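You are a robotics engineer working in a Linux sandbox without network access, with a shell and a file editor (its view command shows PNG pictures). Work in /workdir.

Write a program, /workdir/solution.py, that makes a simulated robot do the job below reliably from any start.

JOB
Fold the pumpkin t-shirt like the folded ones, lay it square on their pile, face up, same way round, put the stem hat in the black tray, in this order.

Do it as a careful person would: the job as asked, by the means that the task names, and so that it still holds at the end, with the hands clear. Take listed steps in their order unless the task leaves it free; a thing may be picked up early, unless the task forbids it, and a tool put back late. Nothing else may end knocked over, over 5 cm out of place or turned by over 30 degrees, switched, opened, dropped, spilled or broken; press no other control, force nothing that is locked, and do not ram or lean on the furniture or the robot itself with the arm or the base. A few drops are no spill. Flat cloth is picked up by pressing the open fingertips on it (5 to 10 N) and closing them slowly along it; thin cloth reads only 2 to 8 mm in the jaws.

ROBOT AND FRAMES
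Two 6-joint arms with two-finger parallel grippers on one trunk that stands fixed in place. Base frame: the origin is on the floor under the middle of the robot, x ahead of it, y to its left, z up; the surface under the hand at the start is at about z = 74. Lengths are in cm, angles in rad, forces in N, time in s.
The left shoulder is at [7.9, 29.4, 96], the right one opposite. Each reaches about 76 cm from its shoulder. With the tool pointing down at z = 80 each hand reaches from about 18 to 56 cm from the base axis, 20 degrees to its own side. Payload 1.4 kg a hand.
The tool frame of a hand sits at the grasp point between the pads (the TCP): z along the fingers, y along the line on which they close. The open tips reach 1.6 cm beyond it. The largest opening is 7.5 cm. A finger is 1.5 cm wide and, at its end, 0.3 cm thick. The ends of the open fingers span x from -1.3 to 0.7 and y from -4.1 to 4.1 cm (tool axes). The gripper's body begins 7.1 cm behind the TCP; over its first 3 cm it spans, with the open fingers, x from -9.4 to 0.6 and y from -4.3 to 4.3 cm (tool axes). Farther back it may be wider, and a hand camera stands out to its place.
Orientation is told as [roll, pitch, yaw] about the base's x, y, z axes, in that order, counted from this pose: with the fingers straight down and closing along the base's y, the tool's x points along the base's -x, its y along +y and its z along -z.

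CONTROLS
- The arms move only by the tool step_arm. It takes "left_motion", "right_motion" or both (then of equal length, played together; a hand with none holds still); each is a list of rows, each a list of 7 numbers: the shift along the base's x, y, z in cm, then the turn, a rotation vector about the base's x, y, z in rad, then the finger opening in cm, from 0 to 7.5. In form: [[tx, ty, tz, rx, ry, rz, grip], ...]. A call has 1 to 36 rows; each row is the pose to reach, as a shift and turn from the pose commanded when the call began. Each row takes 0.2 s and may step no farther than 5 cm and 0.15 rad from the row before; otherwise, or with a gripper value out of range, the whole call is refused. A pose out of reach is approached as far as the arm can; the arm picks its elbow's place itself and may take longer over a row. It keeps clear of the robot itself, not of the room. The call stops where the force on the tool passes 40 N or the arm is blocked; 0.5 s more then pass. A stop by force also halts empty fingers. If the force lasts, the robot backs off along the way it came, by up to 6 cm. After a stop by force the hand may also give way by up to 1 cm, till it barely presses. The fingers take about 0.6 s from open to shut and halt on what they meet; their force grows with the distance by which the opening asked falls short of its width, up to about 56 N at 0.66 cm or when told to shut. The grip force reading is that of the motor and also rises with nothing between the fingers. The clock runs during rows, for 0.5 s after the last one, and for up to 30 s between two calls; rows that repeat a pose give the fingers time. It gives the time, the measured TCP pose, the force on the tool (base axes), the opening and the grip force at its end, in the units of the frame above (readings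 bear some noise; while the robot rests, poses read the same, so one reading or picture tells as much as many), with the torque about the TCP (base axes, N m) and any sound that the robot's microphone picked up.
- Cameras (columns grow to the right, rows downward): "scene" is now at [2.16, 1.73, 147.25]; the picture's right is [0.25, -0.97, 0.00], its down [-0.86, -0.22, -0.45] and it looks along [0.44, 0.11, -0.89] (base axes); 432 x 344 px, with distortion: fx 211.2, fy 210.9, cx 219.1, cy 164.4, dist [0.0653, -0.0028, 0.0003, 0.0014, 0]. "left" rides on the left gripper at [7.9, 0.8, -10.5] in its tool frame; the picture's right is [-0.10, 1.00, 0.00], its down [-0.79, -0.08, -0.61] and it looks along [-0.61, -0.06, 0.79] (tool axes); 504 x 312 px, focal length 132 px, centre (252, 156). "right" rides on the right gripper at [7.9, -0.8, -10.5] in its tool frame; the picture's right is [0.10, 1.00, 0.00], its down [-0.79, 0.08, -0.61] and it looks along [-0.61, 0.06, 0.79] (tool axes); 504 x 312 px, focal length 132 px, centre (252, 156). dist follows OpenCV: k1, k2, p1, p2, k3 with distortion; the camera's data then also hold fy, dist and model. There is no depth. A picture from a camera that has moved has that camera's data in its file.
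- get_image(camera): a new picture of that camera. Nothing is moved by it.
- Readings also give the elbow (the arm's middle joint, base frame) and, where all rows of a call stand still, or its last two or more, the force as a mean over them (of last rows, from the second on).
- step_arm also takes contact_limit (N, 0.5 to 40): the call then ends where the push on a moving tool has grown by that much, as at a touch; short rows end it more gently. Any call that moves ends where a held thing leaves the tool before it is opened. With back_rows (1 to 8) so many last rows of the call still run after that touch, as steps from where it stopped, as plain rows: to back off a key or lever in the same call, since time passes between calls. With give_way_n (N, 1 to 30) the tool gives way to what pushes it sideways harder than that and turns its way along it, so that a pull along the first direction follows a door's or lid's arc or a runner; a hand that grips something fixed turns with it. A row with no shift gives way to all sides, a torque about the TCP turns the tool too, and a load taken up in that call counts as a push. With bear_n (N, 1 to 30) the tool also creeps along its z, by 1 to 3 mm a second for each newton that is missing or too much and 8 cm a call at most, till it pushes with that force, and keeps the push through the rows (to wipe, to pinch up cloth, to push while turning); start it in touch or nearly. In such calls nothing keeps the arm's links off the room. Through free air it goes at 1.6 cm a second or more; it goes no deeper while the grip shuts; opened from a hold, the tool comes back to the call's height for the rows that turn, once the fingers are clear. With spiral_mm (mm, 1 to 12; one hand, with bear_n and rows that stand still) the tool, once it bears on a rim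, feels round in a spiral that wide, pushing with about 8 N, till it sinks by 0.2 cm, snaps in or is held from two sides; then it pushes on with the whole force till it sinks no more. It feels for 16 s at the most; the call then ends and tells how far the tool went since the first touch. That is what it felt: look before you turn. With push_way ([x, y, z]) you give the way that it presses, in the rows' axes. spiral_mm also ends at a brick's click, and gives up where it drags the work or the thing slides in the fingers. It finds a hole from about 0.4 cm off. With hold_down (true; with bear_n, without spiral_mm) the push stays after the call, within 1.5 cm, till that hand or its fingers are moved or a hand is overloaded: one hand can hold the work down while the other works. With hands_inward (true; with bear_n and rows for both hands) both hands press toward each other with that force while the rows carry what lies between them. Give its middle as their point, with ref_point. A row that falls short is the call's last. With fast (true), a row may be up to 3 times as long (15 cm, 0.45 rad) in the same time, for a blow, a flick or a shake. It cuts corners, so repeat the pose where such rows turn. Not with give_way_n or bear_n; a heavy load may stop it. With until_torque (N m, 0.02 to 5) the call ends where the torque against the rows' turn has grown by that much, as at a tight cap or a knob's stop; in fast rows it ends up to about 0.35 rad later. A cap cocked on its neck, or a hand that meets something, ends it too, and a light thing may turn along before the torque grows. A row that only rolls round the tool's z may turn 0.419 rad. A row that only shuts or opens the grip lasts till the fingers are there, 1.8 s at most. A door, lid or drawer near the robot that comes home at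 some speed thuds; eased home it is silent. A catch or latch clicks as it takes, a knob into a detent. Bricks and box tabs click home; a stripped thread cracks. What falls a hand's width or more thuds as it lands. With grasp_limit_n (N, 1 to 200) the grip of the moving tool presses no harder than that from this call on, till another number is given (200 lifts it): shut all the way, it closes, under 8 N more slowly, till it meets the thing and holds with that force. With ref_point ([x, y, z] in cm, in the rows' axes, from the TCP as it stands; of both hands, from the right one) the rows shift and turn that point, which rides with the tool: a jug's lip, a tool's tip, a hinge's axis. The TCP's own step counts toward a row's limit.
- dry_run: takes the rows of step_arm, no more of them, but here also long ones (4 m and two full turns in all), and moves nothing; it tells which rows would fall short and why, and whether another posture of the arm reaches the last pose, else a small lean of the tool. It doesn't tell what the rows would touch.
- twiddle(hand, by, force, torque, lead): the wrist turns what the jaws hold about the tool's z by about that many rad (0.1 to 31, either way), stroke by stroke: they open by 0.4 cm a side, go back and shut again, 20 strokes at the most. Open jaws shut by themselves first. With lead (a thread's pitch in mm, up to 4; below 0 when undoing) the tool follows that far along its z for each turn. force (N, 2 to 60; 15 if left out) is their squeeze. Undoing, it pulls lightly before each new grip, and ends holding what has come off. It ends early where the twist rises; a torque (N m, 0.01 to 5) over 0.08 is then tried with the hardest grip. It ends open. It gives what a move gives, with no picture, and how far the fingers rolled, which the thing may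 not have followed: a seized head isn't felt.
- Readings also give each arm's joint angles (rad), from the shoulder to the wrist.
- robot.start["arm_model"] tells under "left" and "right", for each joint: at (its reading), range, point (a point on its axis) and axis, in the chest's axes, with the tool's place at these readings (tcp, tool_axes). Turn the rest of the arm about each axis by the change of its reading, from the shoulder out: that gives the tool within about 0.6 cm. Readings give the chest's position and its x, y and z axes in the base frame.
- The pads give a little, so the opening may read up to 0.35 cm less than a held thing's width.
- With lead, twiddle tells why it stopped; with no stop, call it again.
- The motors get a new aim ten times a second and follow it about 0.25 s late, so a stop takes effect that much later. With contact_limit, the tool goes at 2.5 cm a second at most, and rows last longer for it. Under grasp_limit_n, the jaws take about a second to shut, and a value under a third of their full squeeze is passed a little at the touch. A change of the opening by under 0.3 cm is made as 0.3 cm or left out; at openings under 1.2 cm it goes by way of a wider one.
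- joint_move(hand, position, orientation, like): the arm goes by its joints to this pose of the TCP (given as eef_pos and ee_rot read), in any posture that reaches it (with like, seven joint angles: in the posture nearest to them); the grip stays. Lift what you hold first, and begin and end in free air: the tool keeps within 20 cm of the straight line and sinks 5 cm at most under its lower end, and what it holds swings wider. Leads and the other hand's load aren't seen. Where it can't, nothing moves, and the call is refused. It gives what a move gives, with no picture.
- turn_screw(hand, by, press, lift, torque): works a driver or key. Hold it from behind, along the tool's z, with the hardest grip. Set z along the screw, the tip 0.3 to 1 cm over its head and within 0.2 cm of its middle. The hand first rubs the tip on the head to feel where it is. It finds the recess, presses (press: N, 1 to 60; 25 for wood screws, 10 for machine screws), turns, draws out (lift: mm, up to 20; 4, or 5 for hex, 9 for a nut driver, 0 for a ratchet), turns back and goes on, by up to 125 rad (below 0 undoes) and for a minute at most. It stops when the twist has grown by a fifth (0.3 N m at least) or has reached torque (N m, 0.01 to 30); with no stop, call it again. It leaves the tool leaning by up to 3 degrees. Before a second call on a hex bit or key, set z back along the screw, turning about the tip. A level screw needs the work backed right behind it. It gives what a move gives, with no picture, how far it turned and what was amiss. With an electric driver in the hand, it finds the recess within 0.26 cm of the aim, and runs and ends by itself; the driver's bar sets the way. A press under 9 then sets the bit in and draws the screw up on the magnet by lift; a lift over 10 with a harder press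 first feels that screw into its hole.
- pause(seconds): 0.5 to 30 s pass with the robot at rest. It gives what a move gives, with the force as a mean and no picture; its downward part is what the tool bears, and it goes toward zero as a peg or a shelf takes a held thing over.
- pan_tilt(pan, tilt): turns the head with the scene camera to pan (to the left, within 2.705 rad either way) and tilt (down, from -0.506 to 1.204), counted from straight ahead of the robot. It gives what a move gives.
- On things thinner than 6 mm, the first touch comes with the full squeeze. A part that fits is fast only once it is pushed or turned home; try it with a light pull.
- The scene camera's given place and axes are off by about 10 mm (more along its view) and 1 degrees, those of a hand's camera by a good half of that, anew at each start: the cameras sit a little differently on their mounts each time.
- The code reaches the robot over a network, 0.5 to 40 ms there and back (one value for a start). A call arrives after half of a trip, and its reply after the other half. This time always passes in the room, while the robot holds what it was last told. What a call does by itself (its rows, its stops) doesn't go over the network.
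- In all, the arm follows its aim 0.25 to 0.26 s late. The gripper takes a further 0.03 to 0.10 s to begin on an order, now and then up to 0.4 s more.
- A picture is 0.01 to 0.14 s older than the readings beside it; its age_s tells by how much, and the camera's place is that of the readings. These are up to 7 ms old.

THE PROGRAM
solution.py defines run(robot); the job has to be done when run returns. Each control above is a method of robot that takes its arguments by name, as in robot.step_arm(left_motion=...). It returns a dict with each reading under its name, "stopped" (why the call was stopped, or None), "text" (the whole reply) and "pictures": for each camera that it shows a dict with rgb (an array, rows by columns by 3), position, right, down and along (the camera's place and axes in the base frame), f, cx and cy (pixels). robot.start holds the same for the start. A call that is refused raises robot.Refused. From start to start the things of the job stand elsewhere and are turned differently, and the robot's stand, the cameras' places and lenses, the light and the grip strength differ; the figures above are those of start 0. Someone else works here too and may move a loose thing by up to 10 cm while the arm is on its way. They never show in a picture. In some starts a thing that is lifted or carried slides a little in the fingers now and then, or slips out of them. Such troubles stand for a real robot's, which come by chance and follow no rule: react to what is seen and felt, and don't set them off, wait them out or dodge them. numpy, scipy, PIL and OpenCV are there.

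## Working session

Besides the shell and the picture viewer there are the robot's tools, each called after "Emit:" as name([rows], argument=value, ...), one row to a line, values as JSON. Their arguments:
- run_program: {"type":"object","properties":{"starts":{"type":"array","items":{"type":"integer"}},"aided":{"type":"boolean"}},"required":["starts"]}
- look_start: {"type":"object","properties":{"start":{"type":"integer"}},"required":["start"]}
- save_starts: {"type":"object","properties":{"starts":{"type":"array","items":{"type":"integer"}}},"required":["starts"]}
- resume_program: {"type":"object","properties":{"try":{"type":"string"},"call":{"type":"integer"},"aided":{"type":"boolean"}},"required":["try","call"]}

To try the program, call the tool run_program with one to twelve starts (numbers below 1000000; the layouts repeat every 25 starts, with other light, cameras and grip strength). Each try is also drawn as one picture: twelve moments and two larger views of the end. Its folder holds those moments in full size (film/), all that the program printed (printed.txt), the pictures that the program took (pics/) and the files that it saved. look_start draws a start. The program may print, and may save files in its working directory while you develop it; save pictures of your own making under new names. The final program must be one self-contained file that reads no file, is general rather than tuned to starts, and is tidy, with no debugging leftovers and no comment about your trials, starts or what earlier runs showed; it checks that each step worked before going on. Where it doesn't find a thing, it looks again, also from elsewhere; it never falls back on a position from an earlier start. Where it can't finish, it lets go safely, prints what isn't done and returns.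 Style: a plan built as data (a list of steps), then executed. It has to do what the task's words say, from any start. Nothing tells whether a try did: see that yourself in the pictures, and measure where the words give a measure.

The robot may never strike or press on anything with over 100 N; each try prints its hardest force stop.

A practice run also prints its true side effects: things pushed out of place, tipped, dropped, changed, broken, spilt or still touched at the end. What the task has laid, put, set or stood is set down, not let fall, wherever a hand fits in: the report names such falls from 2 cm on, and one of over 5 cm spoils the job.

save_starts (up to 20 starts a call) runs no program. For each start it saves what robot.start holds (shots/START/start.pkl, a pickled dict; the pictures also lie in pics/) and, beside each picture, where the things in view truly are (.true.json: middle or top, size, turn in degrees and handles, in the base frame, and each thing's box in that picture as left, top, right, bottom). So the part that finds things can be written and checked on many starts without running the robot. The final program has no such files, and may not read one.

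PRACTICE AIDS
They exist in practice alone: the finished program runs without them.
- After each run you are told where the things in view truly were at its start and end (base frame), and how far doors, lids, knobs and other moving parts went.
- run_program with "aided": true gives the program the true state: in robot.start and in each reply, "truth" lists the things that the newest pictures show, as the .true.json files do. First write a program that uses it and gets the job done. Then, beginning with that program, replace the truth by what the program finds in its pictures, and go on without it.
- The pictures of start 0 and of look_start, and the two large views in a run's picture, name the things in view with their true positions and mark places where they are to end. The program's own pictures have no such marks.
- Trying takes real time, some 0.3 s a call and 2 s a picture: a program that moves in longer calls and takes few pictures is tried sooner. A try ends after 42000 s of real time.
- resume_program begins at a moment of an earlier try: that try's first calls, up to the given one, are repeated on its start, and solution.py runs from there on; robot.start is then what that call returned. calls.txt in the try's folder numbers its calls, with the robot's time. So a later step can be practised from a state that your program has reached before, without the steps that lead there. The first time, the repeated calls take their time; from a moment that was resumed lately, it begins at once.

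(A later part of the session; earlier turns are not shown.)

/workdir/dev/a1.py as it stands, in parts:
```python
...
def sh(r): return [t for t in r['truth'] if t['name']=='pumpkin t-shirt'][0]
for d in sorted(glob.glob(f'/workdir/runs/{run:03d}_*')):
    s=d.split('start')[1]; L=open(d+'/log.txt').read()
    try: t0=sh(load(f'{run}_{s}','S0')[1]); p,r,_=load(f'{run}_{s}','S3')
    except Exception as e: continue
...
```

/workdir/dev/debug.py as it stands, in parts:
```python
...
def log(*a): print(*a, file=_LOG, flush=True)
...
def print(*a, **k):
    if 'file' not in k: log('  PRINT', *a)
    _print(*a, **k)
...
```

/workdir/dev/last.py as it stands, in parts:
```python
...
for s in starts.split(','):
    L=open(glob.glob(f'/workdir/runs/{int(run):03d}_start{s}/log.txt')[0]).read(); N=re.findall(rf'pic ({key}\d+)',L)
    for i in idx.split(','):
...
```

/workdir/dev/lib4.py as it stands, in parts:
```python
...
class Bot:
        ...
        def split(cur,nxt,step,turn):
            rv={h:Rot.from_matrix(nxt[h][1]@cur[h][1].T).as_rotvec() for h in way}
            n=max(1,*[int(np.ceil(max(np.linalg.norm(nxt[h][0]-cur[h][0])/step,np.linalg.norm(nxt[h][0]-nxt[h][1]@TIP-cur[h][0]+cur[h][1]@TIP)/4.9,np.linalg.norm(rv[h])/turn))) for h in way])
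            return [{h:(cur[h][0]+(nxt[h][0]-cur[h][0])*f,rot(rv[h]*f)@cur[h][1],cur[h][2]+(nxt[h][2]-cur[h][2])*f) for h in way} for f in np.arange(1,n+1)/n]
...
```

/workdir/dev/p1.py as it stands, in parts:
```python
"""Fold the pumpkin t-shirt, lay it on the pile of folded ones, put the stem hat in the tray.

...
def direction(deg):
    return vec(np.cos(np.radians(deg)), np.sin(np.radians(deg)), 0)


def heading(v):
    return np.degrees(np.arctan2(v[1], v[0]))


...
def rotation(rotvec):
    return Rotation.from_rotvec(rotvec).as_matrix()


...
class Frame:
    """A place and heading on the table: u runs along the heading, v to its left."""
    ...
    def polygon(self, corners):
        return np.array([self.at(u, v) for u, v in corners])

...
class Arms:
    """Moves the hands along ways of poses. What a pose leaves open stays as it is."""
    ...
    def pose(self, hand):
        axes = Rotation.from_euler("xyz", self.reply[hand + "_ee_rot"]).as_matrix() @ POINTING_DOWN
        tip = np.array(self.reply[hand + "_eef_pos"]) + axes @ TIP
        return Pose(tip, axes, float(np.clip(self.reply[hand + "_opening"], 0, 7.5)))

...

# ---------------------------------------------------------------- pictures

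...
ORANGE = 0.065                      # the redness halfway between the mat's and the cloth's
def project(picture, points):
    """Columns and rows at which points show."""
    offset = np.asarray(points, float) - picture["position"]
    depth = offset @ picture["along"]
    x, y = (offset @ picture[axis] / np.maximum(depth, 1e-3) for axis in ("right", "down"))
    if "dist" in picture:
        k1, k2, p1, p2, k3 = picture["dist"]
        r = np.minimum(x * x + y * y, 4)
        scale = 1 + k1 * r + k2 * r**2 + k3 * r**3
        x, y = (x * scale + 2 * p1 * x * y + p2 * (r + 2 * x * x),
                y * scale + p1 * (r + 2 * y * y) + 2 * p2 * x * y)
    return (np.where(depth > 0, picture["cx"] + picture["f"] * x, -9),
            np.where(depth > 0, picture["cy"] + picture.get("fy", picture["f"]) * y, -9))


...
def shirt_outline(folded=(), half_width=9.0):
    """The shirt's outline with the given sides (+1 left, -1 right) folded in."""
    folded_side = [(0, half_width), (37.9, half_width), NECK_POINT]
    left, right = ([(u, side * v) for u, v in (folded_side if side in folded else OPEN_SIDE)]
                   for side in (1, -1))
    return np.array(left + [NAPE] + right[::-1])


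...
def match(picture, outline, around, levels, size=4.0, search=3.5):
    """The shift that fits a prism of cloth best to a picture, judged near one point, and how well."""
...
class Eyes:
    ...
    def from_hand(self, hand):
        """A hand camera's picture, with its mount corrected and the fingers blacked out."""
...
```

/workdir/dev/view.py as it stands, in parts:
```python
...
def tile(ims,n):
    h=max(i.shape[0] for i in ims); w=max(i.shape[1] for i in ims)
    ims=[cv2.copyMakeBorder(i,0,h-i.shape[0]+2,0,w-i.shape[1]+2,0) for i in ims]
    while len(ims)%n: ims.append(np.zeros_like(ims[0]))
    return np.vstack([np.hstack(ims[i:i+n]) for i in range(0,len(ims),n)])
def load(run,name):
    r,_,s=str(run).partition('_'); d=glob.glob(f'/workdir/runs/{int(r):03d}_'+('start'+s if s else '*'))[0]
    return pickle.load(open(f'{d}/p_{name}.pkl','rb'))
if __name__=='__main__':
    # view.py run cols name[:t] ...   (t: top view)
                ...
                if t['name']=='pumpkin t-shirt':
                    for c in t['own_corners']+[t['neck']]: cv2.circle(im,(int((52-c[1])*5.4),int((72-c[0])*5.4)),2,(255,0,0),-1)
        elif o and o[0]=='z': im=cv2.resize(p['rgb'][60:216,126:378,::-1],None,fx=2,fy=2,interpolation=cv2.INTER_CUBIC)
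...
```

View /workdir/v/o.png

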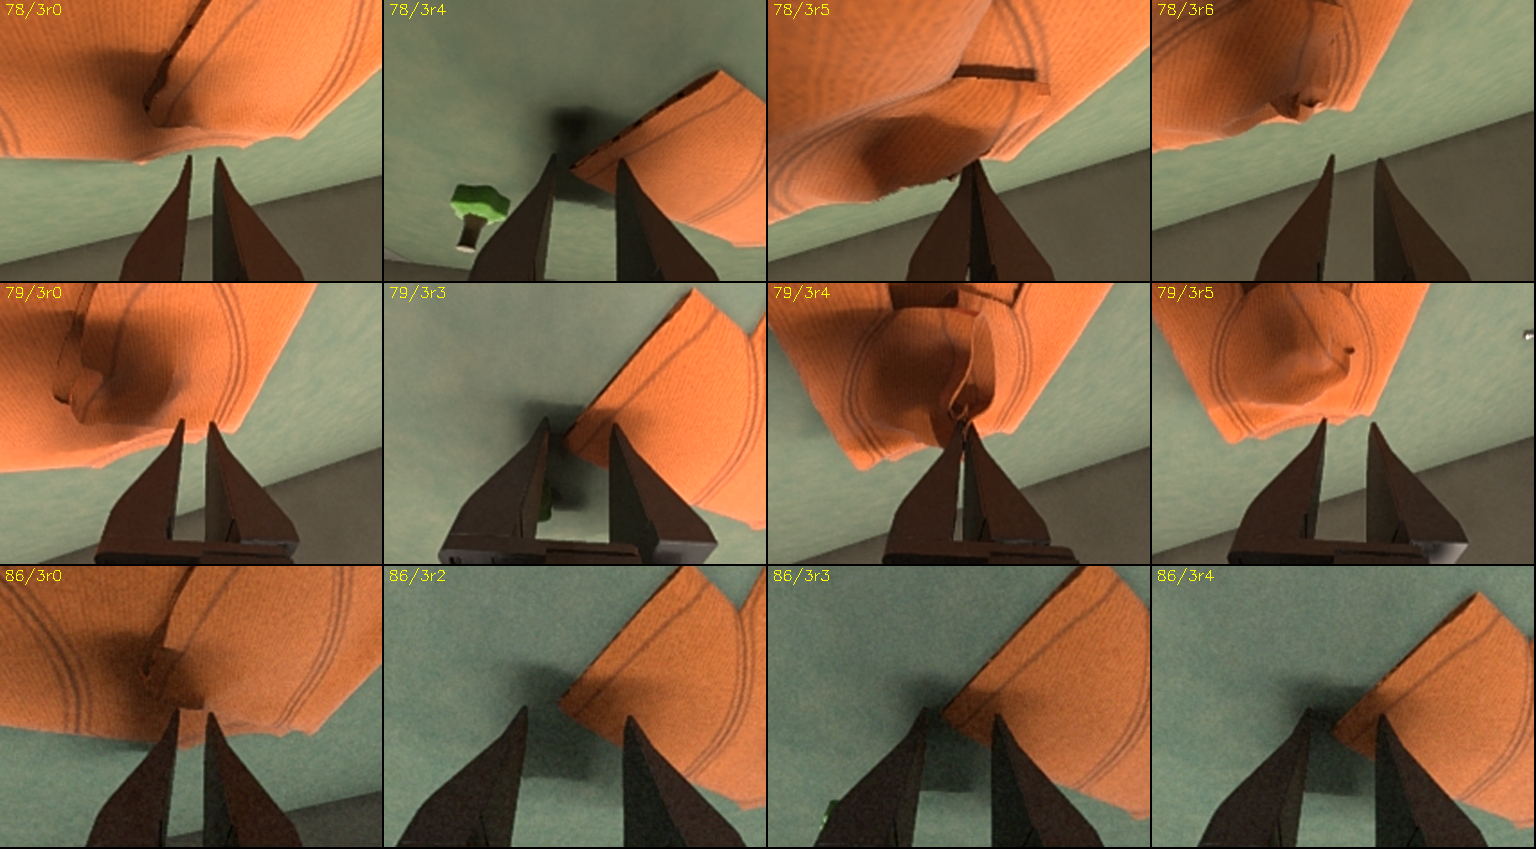

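```bash
cd /workdir/runs; ls -l --time-style=full-iso 021_start*/log.txt | awk '{printf "%s ",substr($7,1,8)}'; echo; cd ../dev; cat > a4.py <<'EOF'
# a4.py run.. : sighting errors (seen - true) at pressed sleeve tips and at the collar
import sys,re,glob,ast
exec(open('p1.py').read())
np.set_printoptions(precision=1,suppress=True,linewidth=200,sign=' ')
A=lambda s:np.array(s.split(),float)
for run in sys.argv[1:]:
  for d in sorted(glob.glob(f'/workdir/runs/{int(run):03d}_*')):
    s=d.split('start')[1]; L=open(d+'/log.txt').read(); out=s
    for k,side in ((2,1),(3,-1)):
        try: sec=L.split(f'== {k} ')[1].split('== ')[0]
        except IndexError: continue
        P=re.findall(r'(\w+) ([lr])\[([^\]]*)\]\[([^\]]*)\][^\n]*\n\d+ pic \d[lr]\d+ (\[\[.*?\]\]) (\[.*?\]) \S+\n(?:  > match[^\n]*\n)?  > match \[.*?\] q\S+ at \[(.*?)\]',sec)
        for i,(name,h,tip,rot,C,N,at) in enumerate(P):
            C,N=np.array(ast.literal_eval(C)),np.array(ast.literal_eval(N))
            if i==0 and int(run)>20: out+=f" | {h} collar {A(at)-N[:2]}"
        pr=[p for p in P if p[0]=='press']
        if pr:
            name,h,tip,rot,C,N,at=pr[-1]; C=np.array(ast.literal_eval(C)); t=C[2 if side>0 else 3]
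            out+=f" tip {h}{A(at)-(t[:2]-[1,.5*side])} z{A(tip)[2]}"
        W=re.findall(r'swing .\[(.*?)\][^\n]*\n\d+ pic \d[lr]\d+ (\[\[.*?\]\]) (\[.*?\])',sec)
        if W:
            C=np.array(ast.literal_eval(W[-1][1])); out+=f" end-held {A(W[-1][0])-C[2 if side>0 else 3]}"
    print(out)
EOF
python3 a4.py 20 21
```

```text
05:06:53 04:59:29 05:11:54 04:39:43 05:01:38 04:49:16 05:03:27 05:01:08 04:27:59 05:00:21 04:53:55 04:38:52 
50 tip l[-0.4  1.5] z74.1 end-held [-0.6 -0.7  0. ] tip l[-1.5 -2.2] z74.9 end-held [-0.7  0.   0.4]
51 tip l[-0.7  1. ] z74.1 end-held [-1.3 -0.4 -0.6] tip l[-1.1 -1.9] z74.7 end-held [-0.7  0.2  0.4]
52 tip l[-0.7  0.9] z74.1 end-held [-1.4 -0.5  0.1] tip l[-1.5 -1.2] z74.8 end-held [-1.4  0.   1.1]
53 tip l[-0.3  0.9] z74.1 end-held [ 0.1 -1.3  1.3] tip r[-0.6 -0.1] z74.5 end-held [-2.1  1.7  0.9]
54 tip l[-1.   0.6] z74.2 end-held [-1.5  0.2 -1.1] tip r[-0.3 -1.4] z74.1 end-held [ 0.1 -0.3 -2.4]
55 tip l[-0.9  1. ] z74.1 end-held [-1.5 -0.4  0.1] tip l[-1.1 -1.5] z74.5 end-held [-1.2  0.1  0.7]
56 tip l[-0.8  1.4] z74.0 end-held [-1.2 -0.7  0. ] tip l[-1.2 -2.1] z75.3 end-held [-0.8  0.1  1.1]
57
58 tip l[-0.8  0.6] z74.1 end-held [-0.8 -0.3 -0.4] tip l[-2.2 -0.6] z74.8 end-held [-1.   1.   1.4]
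59 tip l[-0.7  0.4] z74.3 end-held [-1.5 -0.2  0. ] tip l[-0.8 -0.3] z74.4 end-held [-1.   0.1 -1. ]
60 tip l[-1.2  0.8] z74.3 end-held [-1.5 -0.5  0.1] tip l[-3.4  0.9] z74.7 end-held [-1.7  1.5 -0.1]
61 tip l[-0.4  1. ] z74.2 end-held [-0.9 -0.8 -0.6] tip l[-2.5 -1.4] z75.1 end-held [ 0.7  0.9  0.8]
75 | l collar [-0.4 -1.6] tip l[-0.5  1.3] z74.1 end-held [-0.9 -0.8 -0.1] | l collar [-0.  -2.5] tip l[-1.3 -2. ] z74.9 end-held [-0.9 -0.5 -0.1]
76 | l collar [-0.4 -0.4] tip l[-0.7  1.2] z74.1 end-held [-1.6 -0.5 -0.2] | l collar [-0.2 -0.9] tip l[-1.1 -1.8] z74.8 end-held [-0.7 -0.2 -0.9]
77 | l collar [-0.9 -1.8] tip l[-0.7  0.7] z74.1 end-held [-1.3 -0.4 -1.1] | l collar [-0.3 -2.2] tip l[-1.6 -1. ] z74.9 end-held [-1.2  0.1  0.3]
78 | l collar [ 0.3 -0.4] tip l[-0.4  1. ] z74.1 end-held [-2.  -1.   0.1] | r collar [ 2.6  4.3] tip r[-1.1 -0. ] z74.9 end-held [-1.   2.6  1.2]
79 | l collar [-1.6  1.4] tip l[-0.9  0.5] z74.2 end-held [-1.3  0.2 -1.5] | r collar [-3.2 -3.4] tip r[-0.6 -1.1] z74.1 end-held [-0.1 -0.3 -2.6]
80 | l collar [-2.7 -0. ] tip l[-2.1  0.1] z74.1 end-held [-2.4 -0.6 -1.1] | l collar [-2.4 -2.7] tip l[-2.9 -1.5] z74.5 end-held [-1.3  1.2  1.8]
81 | l collar [-0.5  1.6] tip l[-0.8  1. ] z74.1 end-held [-2.  -0.8  0.2] | l collar [-0.5 -0.4] tip l[-0.8 -1.8] z75.4 end-held [-0.9  0.4 -0.2]
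82 | l collar [-0.3 -0.6] tip l[-0.8  1.6] z74.2 end-held [-1.5 -0.4  0. ] | l collar [-0.2 -1.2] tip l[-1.  -1.6] z74.7 end-held [-1.2 -0.1 -0.7]
83 | l collar [-1.5 -1.1] tip l[-0.8  0.7] z74.1 end-held [-1.5 -0.3 -1.2] | l collar [-0.8 -1.7] tip l[-2.4 -0.2] z74.7 end-held [-2.1  2.   0.9]
84 | l collar [-1.7  0.6] tip l[-0.8  0.1] z74.3 end-held [-1.  -0.2 -1.1] | l collar [-1.4 -0.3] tip l[-1.  -0.3] z74.3 end-held [-1.9  0.8 -0.6]
85 | l collar [-1.6 -0.2] tip l[-0.9  0.8] z74.3 end-held [-1.3 -0.1 -1.1] | l collar [-1.4 -1.5] tip l[-2.6  0.5] z74.5 end-held [-1.   2.6  0.6]
86 | l collar [-0.3 -2.9] tip l[-0.4  1.1] z74.2 end-held [-1.1 -0.8 -0.8] | r collar [ 1.4  1.3] tip r[-0.7  0.1] z74.7
```

```bash
cd /workdir/dev; cat > a5.py <<'EOF'
# a5.py run : true tool pose minus read pose, from a 6-dof fit of the shirt's outline
import sys,re,glob,pickle
exec(open('p1.py').read())
from view import load
np.set_printoptions(precision=1,suppress=True,linewidth=200,sign=' ')
class R0:
    def __init__(s,r,p,cam): s.start=r; s.p=p; s.cam=cam
    def get_image(s,camera): return {'pictures':{camera:s.p}}
def state(run,s,k): return pickle.load(open(f'/workdir/runs/{run:03d}_start{s}/state{k}.pkl','rb'))
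def hand_pic(run,s,name):
    p,r,last=load(f'{run}_{s}',name); hand={'l':'left','r':'right'}[re.sub(r'\d','',name)]
    rb=R0(last,p,hand); arms=Arms(rb); e=Eyes(rb,arms); st=state(run,s,3); e.mount=st['mount']; e.gains=st['gains']
    return e.from_hand(hand),arms.pose(hand),r['truth']
def edge_pixels(p):
    rgb=p['rgb']; red=(rgb[...,0]-rgb[...,1])/(rgb.sum(-1)+12); m=(red>ORANGE).astype('u1')
    m=cv2.morphologyEx(m,cv2.MORPH_CLOSE,np.ones((3,3)))
    c=max(cv2.findContours(m,cv2.RETR_EXTERNAL,cv2.CHAIN_APPROX_NONE)[0],key=cv2.contourArea)[:,0]
    dark=(rgb.max(-1)<45).astype('u1'); dark[[0,-1]]=1; dark[:,[0,-1]]=1; dark=cv2.dilate(dark,np.ones((9,9)))
    return c[dark[c[:,1],c[:,0]]==0][::2]
def fit6(p,pose,poly,z=74.2):
    px=edge_pixels(p); rays=p['along']+(px[:,:1]-p['cx'])/p['f']*p['right']+(px[:,1:]-p['cy'])/p['f']*p['down']
    C=poly[:,:2]; E=np.roll(C,-1,0)-C
    def res(x):
        R=rotation(np.radians(x[3:])); eye=pose.tip+x[:3]+R@(p['position']-pose.tip); d=rays@R.T
        t=(z-eye[2])/np.minimum(d[:,2],-.05); P=eye[:2]+t[:,None]*d[:,:2]
        o=P[:,None]-C; sh=np.clip((o*E).sum(-1)/(E**2).sum(-1),0,1); g=np.linalg.norm(o-sh[...,None]*E,axis=-1).min(1)
        return np.r_[g*15/(t*np.linalg.norm(d,axis=1)),x[:3]*.05,x[3:]*.02]
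    x=np.zeros(6)
    for sc in (2,.7,.25): x=least_squares(res,x,loss='cauchy',f_scale=sc).x
    return x,np.mean(res(x)<.3)
if __name__=='__main__':
  run=int(sys.argv[1])
  for d in sorted(glob.glob(f'/workdir/runs/{run:03d}_*')):
    s=d.split('start')[1]; out=s
    for n in sys.argv[2:]:
        try: p,pose,T=hand_pic(run,s,n)
        except Exception as e: continue
        t=[t for t in T if t['name']=='pumpkin t-shirt'][0]; c=np.array(t['own_corners']); nk=np.array(t['neck'])
        F=Frame(c[:2].mean(0),heading(nk-c[:2].mean(0)))
        if n[0]=='3': deg=heading(c[3]-c[0])+np.degrees(np.arctan2(23-15.05,30.6)); F=Frame(nk-38.5*direction(deg),deg)
        x,q=fit6(p,pose,F.polygon(shirt_outline((1,) if n[0]=='3' else ())))
        out+=f" |{n} {x[:3]} {x[3:].round()} q{q:.1f}"
    print(out)
EOF
python3 a5.py 21 1l0 1r0 2l0; python3 a5.py 21 2l2 2l3 3l0 3r0
```

```text
75 |1l0 [-0.   0.2  0.6] [ 1.  3.  0.] q1.0 |1r0 [ 0.2 -0.1 -0.1] [-1. -1.  1.] q1.0 |2l0 [-0.7  0.4  0.3] [ 3. -1.  1.] q0.9
76 |1l0 [-0.3 -0.2  0.4] [-3.  1. -1.] q1.0 |1r0 [-0.7  0.6  0.2] [ 2. -2.  0.] q1.0 |2l0 [-0.6 -1.8  0.1] [ 1. -4. -1.] q0.9
77 |1l0 [ 0.2 -0.8  1.5] [ 5.  1. -2.] q1.0 |1r0 [ 0.5 -2.1  0.3] [-4.  4. -1.] q1.0 |2l0 [-0.2 -1.1  0.2] [ 3. -5. -1.] q0.9
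78 |1l0 [-0.1  0.7  0.1] [ 1.  3. -1.] q1.0 |1r0 [ 0.4 -1.3  0.4] [-4.  1.  2.] q1.0 |2l0 [-0.9 -0.8 -0.2] [ 5. -2.  2.] q0.9
79 |1l0 [-0.1 -0.5  0.5] [-0. -4.  1.] q1.0 |1r0 [-0.8  1.6  0.8] [ 3. -3. -2.] q1.0 |2l0 [-1.  -0.6  0.5] [ 1. -8.  4.] q0.9
80 |1l0 [ 1.4  0.1  1.6] [ 2.  1.  1.] q0.9 |1r0 [-0.2  0.4  0.1] [-0. -1. -0.] q1.0 |2l0 [ 1.5  0.2  0.3] [ 0. -1.  1.] q0.9
81 |1l0 [-0.1 -0.3  0.8] [-1.  2.  5.] q1.0 |1r0 [ 0.3 -1.  -0.1] [-3. -0.  2.] q1.0 |2l0 [-0.3  0.5 -0.1] [-2. -0.  5.] q0.9
82 |1l0 [ 0.  -0.4  0.7] [ 1.  3.  2.] q1.0 |1r0 [ 0.9 -2.  -0.5] [-5.  0.  2.] q1.0 |2l0 [ 0.2 -0.6 -0.1] [ 1.  2.  1.] q0.9
83 |1l0 [-0.  -0.2  0.8] [ 1. -1. -2.] q1.0 |1r0 [-0.4  0.4  0.3] [ 0. -1. -5.] q1.0 |2l0 [-0.5  0.1  0.5] [ 3. -3.  0.] q1.0
84 |1l0 [ 0.   0.   0.7] [-0. -3. -1.] q1.0 |1r0 [ 0.1 -0.3  0.2] [-2. -0.  2.] q1.0 |2l0 [ 0.2 -0.4  0.1] [-1. -6. -1.] q0.9
85 |1l0 [-0.  -0.1  0.7] [ 2. -1.  0.] q1.0 |1r0 [-0.   0.4  0.2] [-1. -3. -1.] q1.0 |2l0 [-0.4 -0.2  0.2] [ 2. -3.  2.] q1.0
86 |1l0 [-0.   0.8  0.4] [ 3.  2. -3.] q1.0 |1r0 [ 0.2 -1.1  0.4] [-2.  2.  2.] q1.0 |2l0 [-0.3 -0.8 -0.2] [ 6. -1. -2.] q0.9
75 |2l2 [ 0.2 -1.3  0.3] [-1.  2. -4.] q1.0 |2l3 [ 0.4 -1.4  0.3] [-1.  2. -3.] q0.9 |3l0 [ 0.7  0.8  0.5] [ 4.  6.  0.] q0.9
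76 |2l2 [ 0.3 -1.3  0.4] [-4. -1. -6.] q1.0 |2l3 [ 0.4 -1.2  0.2] [-3. -0. -3.] q0.9 |3l0 [ 0.6 -0.1  0.7] [ 1.  4. -2.] q0.9
77 |2l2 [ 0.4 -0.9  0.4] [-1. -1. -5.] q1.0 |2l3 [ 0.6 -0.8  0.3] [-1. -1. -4.] q0.9 |3l0 [ 1.1  0.5  0.6] [ 4.  4. -2.] q0.9
78 |2l2 [ 0.2 -1.   0.4] [-1.  2. -5.] q1.0 |2l3 [ 0.1 -0.9 -0.1] [-0.  2. -1.] q0.9 |3r0 [ 2.   0.2 -2.3] [-9. -0. -8.] q0.9
79 |2l2 [ 0.4 -0.6  0.2] [-1. -6. -2.] q1.0 |2l3 [ 0.4 -0.4 -0.1] [ 0. -5.  1.] q0.9 |3r0 [ 1.7  1.   0.4] [ 5. -1. -1.] q1.0
80 |2l2 [ 1.4 -0.2  0.4] [-1. -2. -1.] q1.0 |2l3 [ 1.7 -0.4  0.2] [-1. -2.  0.] q0.9 |3l0 [ 1.1  0.8  1.7] [ 3.  1.  3.] q0.9
81 |2l2 [ 0.  -1.   0.3] [-5.  1.  1.] q1.0 |2l3 [-0.   0.6  1.4] [-3.  4.  3.] q0.9 |3l0 [ 0.4  0.   0.3] [-0.  3.  5.] q0.9
82 |2l2 [ 0.5 -1.5  0.2] [-2.  2. -2.] q1.0 |2l3 [ 0.5 -1.5  0. ] [-2.  2. -1.] q0.9 |3l0 [ 0.5 -0.1  0.6] [ 3.  4.  2.] q0.9
83 |2l2 [ 0.4 -0.8  0.5] [-0. -3. -6.] q1.0 |2l3 [ 0.5 -0.7  0.1] [ 0. -3. -3.] q0.9 |3l0 [ 0.6  0.2  0.9] [ 4.  0. -3.] q0.9
84 |2l2 [ 0.3 -0.2  0.2] [-1. -4. -4.] q1.0 |2l3 [ 0.4 -0.3  0.1] [-1. -4. -3.] q0.9 |3l0 [ 1.  -0.6  0.8] [ 2. -1. -2.] q0.9
85 |2l2 [ 0.2 -0.9  0.4] [ 0. -2. -4.] q1.0 |2l3 [ 0.3 -0.8 -0. ] [ 1. -2. -0.] q0.9 |3l0 [ 0.2 -0.1  0.8] [ 3. -1.  1.] q0.8
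86 |2l2 [-0.  -1.1  0.4] [ 1.  1. -6.] q1.0 |2l3 [ 0.2 -1.1  0.2] [ 1.  2. -4.] q0.9 |3r0 [ 0.7  4.5 -1.8] [-15.  -6. -12.] q1.0
```

```bash
cd /workdir/dev
cat > z.py <<'EOF'
# z.py cols run/start/name,name .. : close-ups round the finger tips
from view import *
import re
ims=[]; K=float(os.environ.get('K',3))
for spec in sys.argv[2:]:
    run,starts,names=spec.split('/')
    for s in starts.split(','):
      for n in names.split(','):
        try:
            if '-' in n:
                key,i=n.split('-'); L=open(glob.glob(f'/workdir/runs/{int(run):03d}_start{s}/log.txt')[0]).read(); n=re.findall(rf'pic ({key}\d+)',L)[-int(i)]
            im=load(f'{run}_{s}',n)[0]['rgb'][112:192,202:302,::-1]
        except Exception: continue
        im=cv2.resize(im,None,fx=K,fy=K,interpolation=cv2.INTER_CUBIC); im=(255*(im/255.)**.75).astype('u1')
        cv2.putText(im,f'{s}/{n}',(4,14),0,.5,(0,255,255),1); ims.append(im)
cv2.imwrite('/workdir/v/o.png',tile(ims,int(sys.argv[1])))
EOF
python3 z.py 6 21/79/9l2,9l3,9l4,9r2,9r3,9r4 21/80/9l2,9l3,9l4,9r2,9r3,9r4 21/84/9l2,9l3,9l4,9r2,9r3,9r4 21/81/9l-5,9l-4,9l-2,9r-4,9r-3,9r-2 21/85/9l-5,9l-4,9l-2,9r-4,9r-3,9r-2; for s in 80 82 84 85; do echo "## $s"; sed -n '/== 9 /,/== 10/p' ../runs/021_start$s/log.txt | sed -n '/take_edge/,$p' | grep -v "pic\|match" | cut -c1-200 | head -7; done
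```

```text
## 80
  > take_edge [13.87  0.34]
121 [153] settle l[37.7 26.5 84.6][0 -29 -84] F[0 0 -1] o0.42/49 r[39.1 12.6 85.4][-1 -29 97] F[-2 -2 0] o0.42/52 
124 [155] settle l[42.2 27.1 98.4][11 -29 -89] F[0 0 -1] o0.42/48 r[43.5 13.3 97.3][-14 -40 105] F[4 2 1] o0.42/52 
125 [160] settle l[18.3 -8.3 98.6][11 -28 -94] F[2 -1 0] o0.42/49 r[18.5 -21.9 99.6][-12 -29 98] F[2 -1 1] o0.42/52 
128 [163] settle l[29.3 -8.1 85.1][-5 -29 -86] F[-1 2 0] o0.42/49 r[29.7 -22.1 84.2][5 -28 89] F[-1 0 0] o0.42/52 
129 [164] settle l[33.6 -8.2 81. ][-8 -29 -85] F[-2 0 1] o0.42/49 r[33.8 -21.9 81. ][9 -28 87] F[-2 0 1] o0.42/53 
131 [166] release l[35.8 -5.9 85.2][-9 -28 -84] F[0 1 0] o2.52/0 r[36.3 -23.8 85.8][10 -29 86] F[0 0 0] o2.51/0 
## 82
  > take_edge [12.61  2.56]
148 [184] settle l[39. 33.7 84.7][-1 -30 -96] F[2 1 0] o0.26/58 r[36.6 21.3 83.6][0 -37 82] F[-1 -2 -1] o0.54/43 
151 [186] settle l[43.1 33.7 98.4][10 -28 -102] F[-1 0 -1] o0.26/58 r[41.6 21. 98.7][-20 -46 94] F[1 1 1] o0.54/43 
152 [191] settle l[17.9 -4.2 98.9][10 -28 -94] F[0 -2 0] o0.26/58 r[18.6 -16.7 99.8][-12 -29 97] F[1 0 0] o0.54/43 
155 [194] settle l[30.1 -4.1 85. ][-5 -29 -85] F[-2 1 -1] o0.25/58 r[31.1 -16.7 84.5][5 -28 89] F[-1 0 0] o0.53/42 
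156 [196] settle l[33.5 -3.8 80.8][-9 -28 -84] F[-1 1 0] o0.26/58 r[35.5 -16.4 80.9][9 -28 87] F[-2 0 0] o0.53/43 
158 [197] release l[36. -1.7 85.2][-10 -27 -83] F[-1 0 0] o2.45/0 r[37.8 -18.3 85.4][10 -28 87] F[-2 0 0] o2.45/0 
## 84
  > take_edge [14.53  0.96]
150 [183] settle l[39.9 29.9 85. ][-1 -29 -90] F[0 0 0] o0.41/10 r[39.6 15.4 84.4][0 -32 90] F[2 3 -1] o0.4/50 
153 [185] settle l[44.4 30.1 98.2][10 -29 -95] F[1 0 0] o0.41/10 r[44.4 15.5 98.2][-17 -42 101] F[2 3 0] o0.4/50 
154 [190] settle l[18.1 -2.7 98.8][11 -28 -92] F[1 -1 0] o0.41/10 r[18.8 -17.3 99.7][-12 -29 99] F[0 -1 0] o0.4/50 
157 [192] settle l[30. -1.8 84.8][-5 -28 -84] F[-2 0 0] o0.41/10 r[30.2 -17. 84.3][6 -29 90] F[-3 0 0] o0.4/50 
158 [194] settle l[34.5 -1.6 80.9][-9 -29 -82] F[-2 1 1] o0.41/10 r[34.7 -16.6 81. ][9 -28 89] F[-1 0 2] o0.4/50 
160 [196] release l[37. 0.5 85.4][-10 -28 -82] F[0 -1 -2] o2.47/0 r[37.3 -18.3 85.6][10 -28 88] F[1 1 0] o2.54/0 
## 85
  > take_edge [12.    0.55]
133 [165] settle l[37.5 16.6 84.7][0 -28 -85] F[-1 -1 0] o0.41/44 r[38.2 4.9 84.3][0 -29 95] F[0 0 0] o0.71/31 
136 [167] settle l[42. 17.1 98.3][11 -29 -90] F[-1 -1 -1] o0.41/43 r[43.4 5.4 98.2][-10 -29 100] F[-1 0 0] o0.71/31 
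137 [171] settle l[21.6 -14.1 98.6][11 -28 -95] F[0 -3 0] o0.41/43 r[21.5 -25.8 99.5][-12 -29 96] F[1 2 1] o0.71/31 
140 [174] settle l[35.3 -13.8 85.5][-4 -29 -88] F[0 -1 0] o0.41/43 r[35. -25.5 84.6][6 -30 88] F[-2 1 -1] o0.7/31 
141 [176] settle l[38.9 -14. 80.9][-8 -30 -86] F[-3 1 1] o0.41/43 r[39. -25.7 81. ][9 -30 86] F[-1 1 0] o0.7/30 
143 [178] release l[41.3 -11.7 85. ][-8 -31 -86] F[-1 0 0] o2.51/0 r[41.4 -27.4 85.5][11 -29 85] F[0 0 -1] o2.51/0 
```

View /workdir/v/o.png

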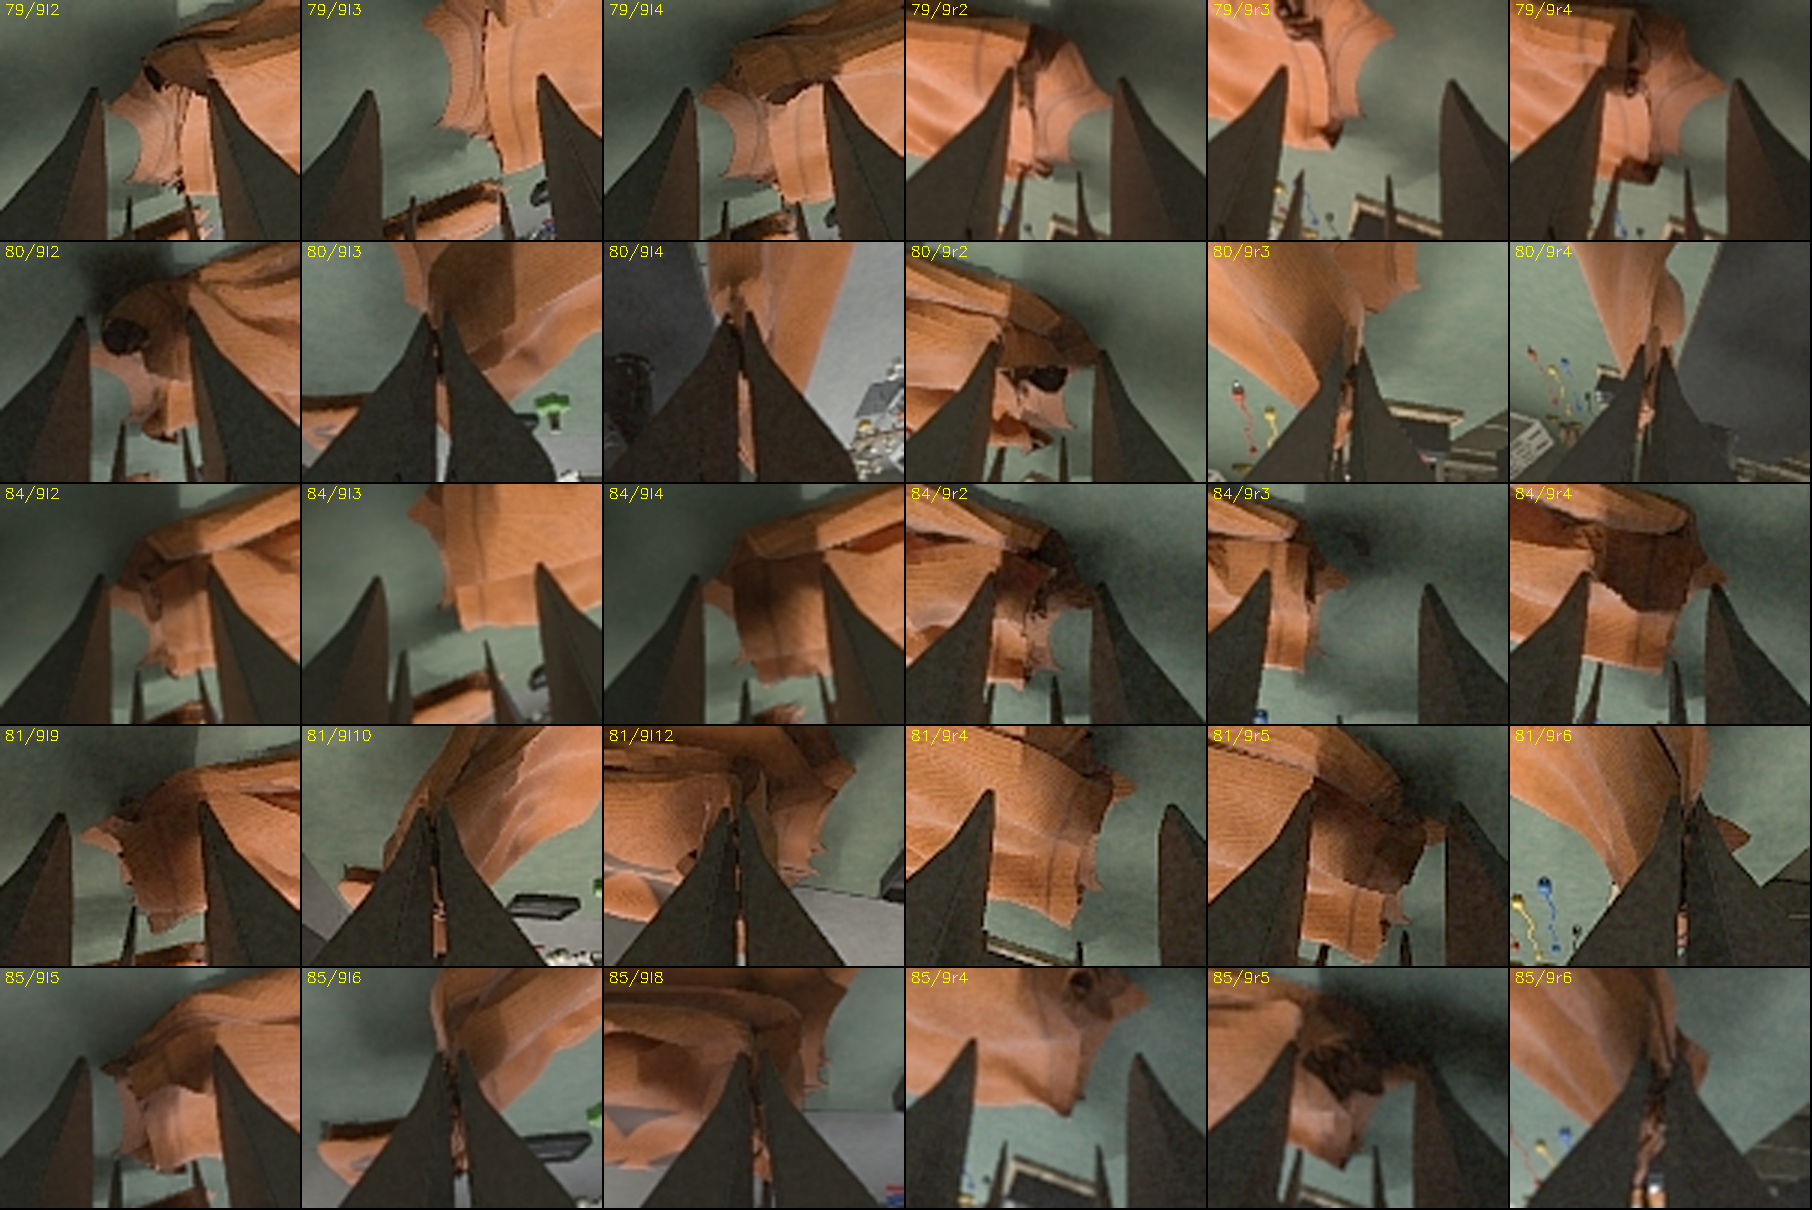

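```bash
cd /workdir; ls dev; wc -l dev/p1.py dev/p2.py
```

```text
a1.py
a2.py
a3.py
a4.py
a5.py
cal.py
debug.py
e1.py
e10.py
e11.py
e12.py
e2.py
e3.py
e4.py
e5.py
e6.py
e7.py
e8.py
e9.py
fake.py
grid.py
k2.py
kin.py
last.py
lg.sh
lib0.py
lib1.py
lib2.py
lib3.py
lib4.py
log.txt
mk.sh
mv.py
old_p1_20.py
old_p2_20.py
p1.py
p2.py
pr.py
sv.py
t.py
t2.py
t3.py
tv.py
var.py
view.py
z.py
  569 dev/p1.py
  558 dev/p2.py
 1127 total
```

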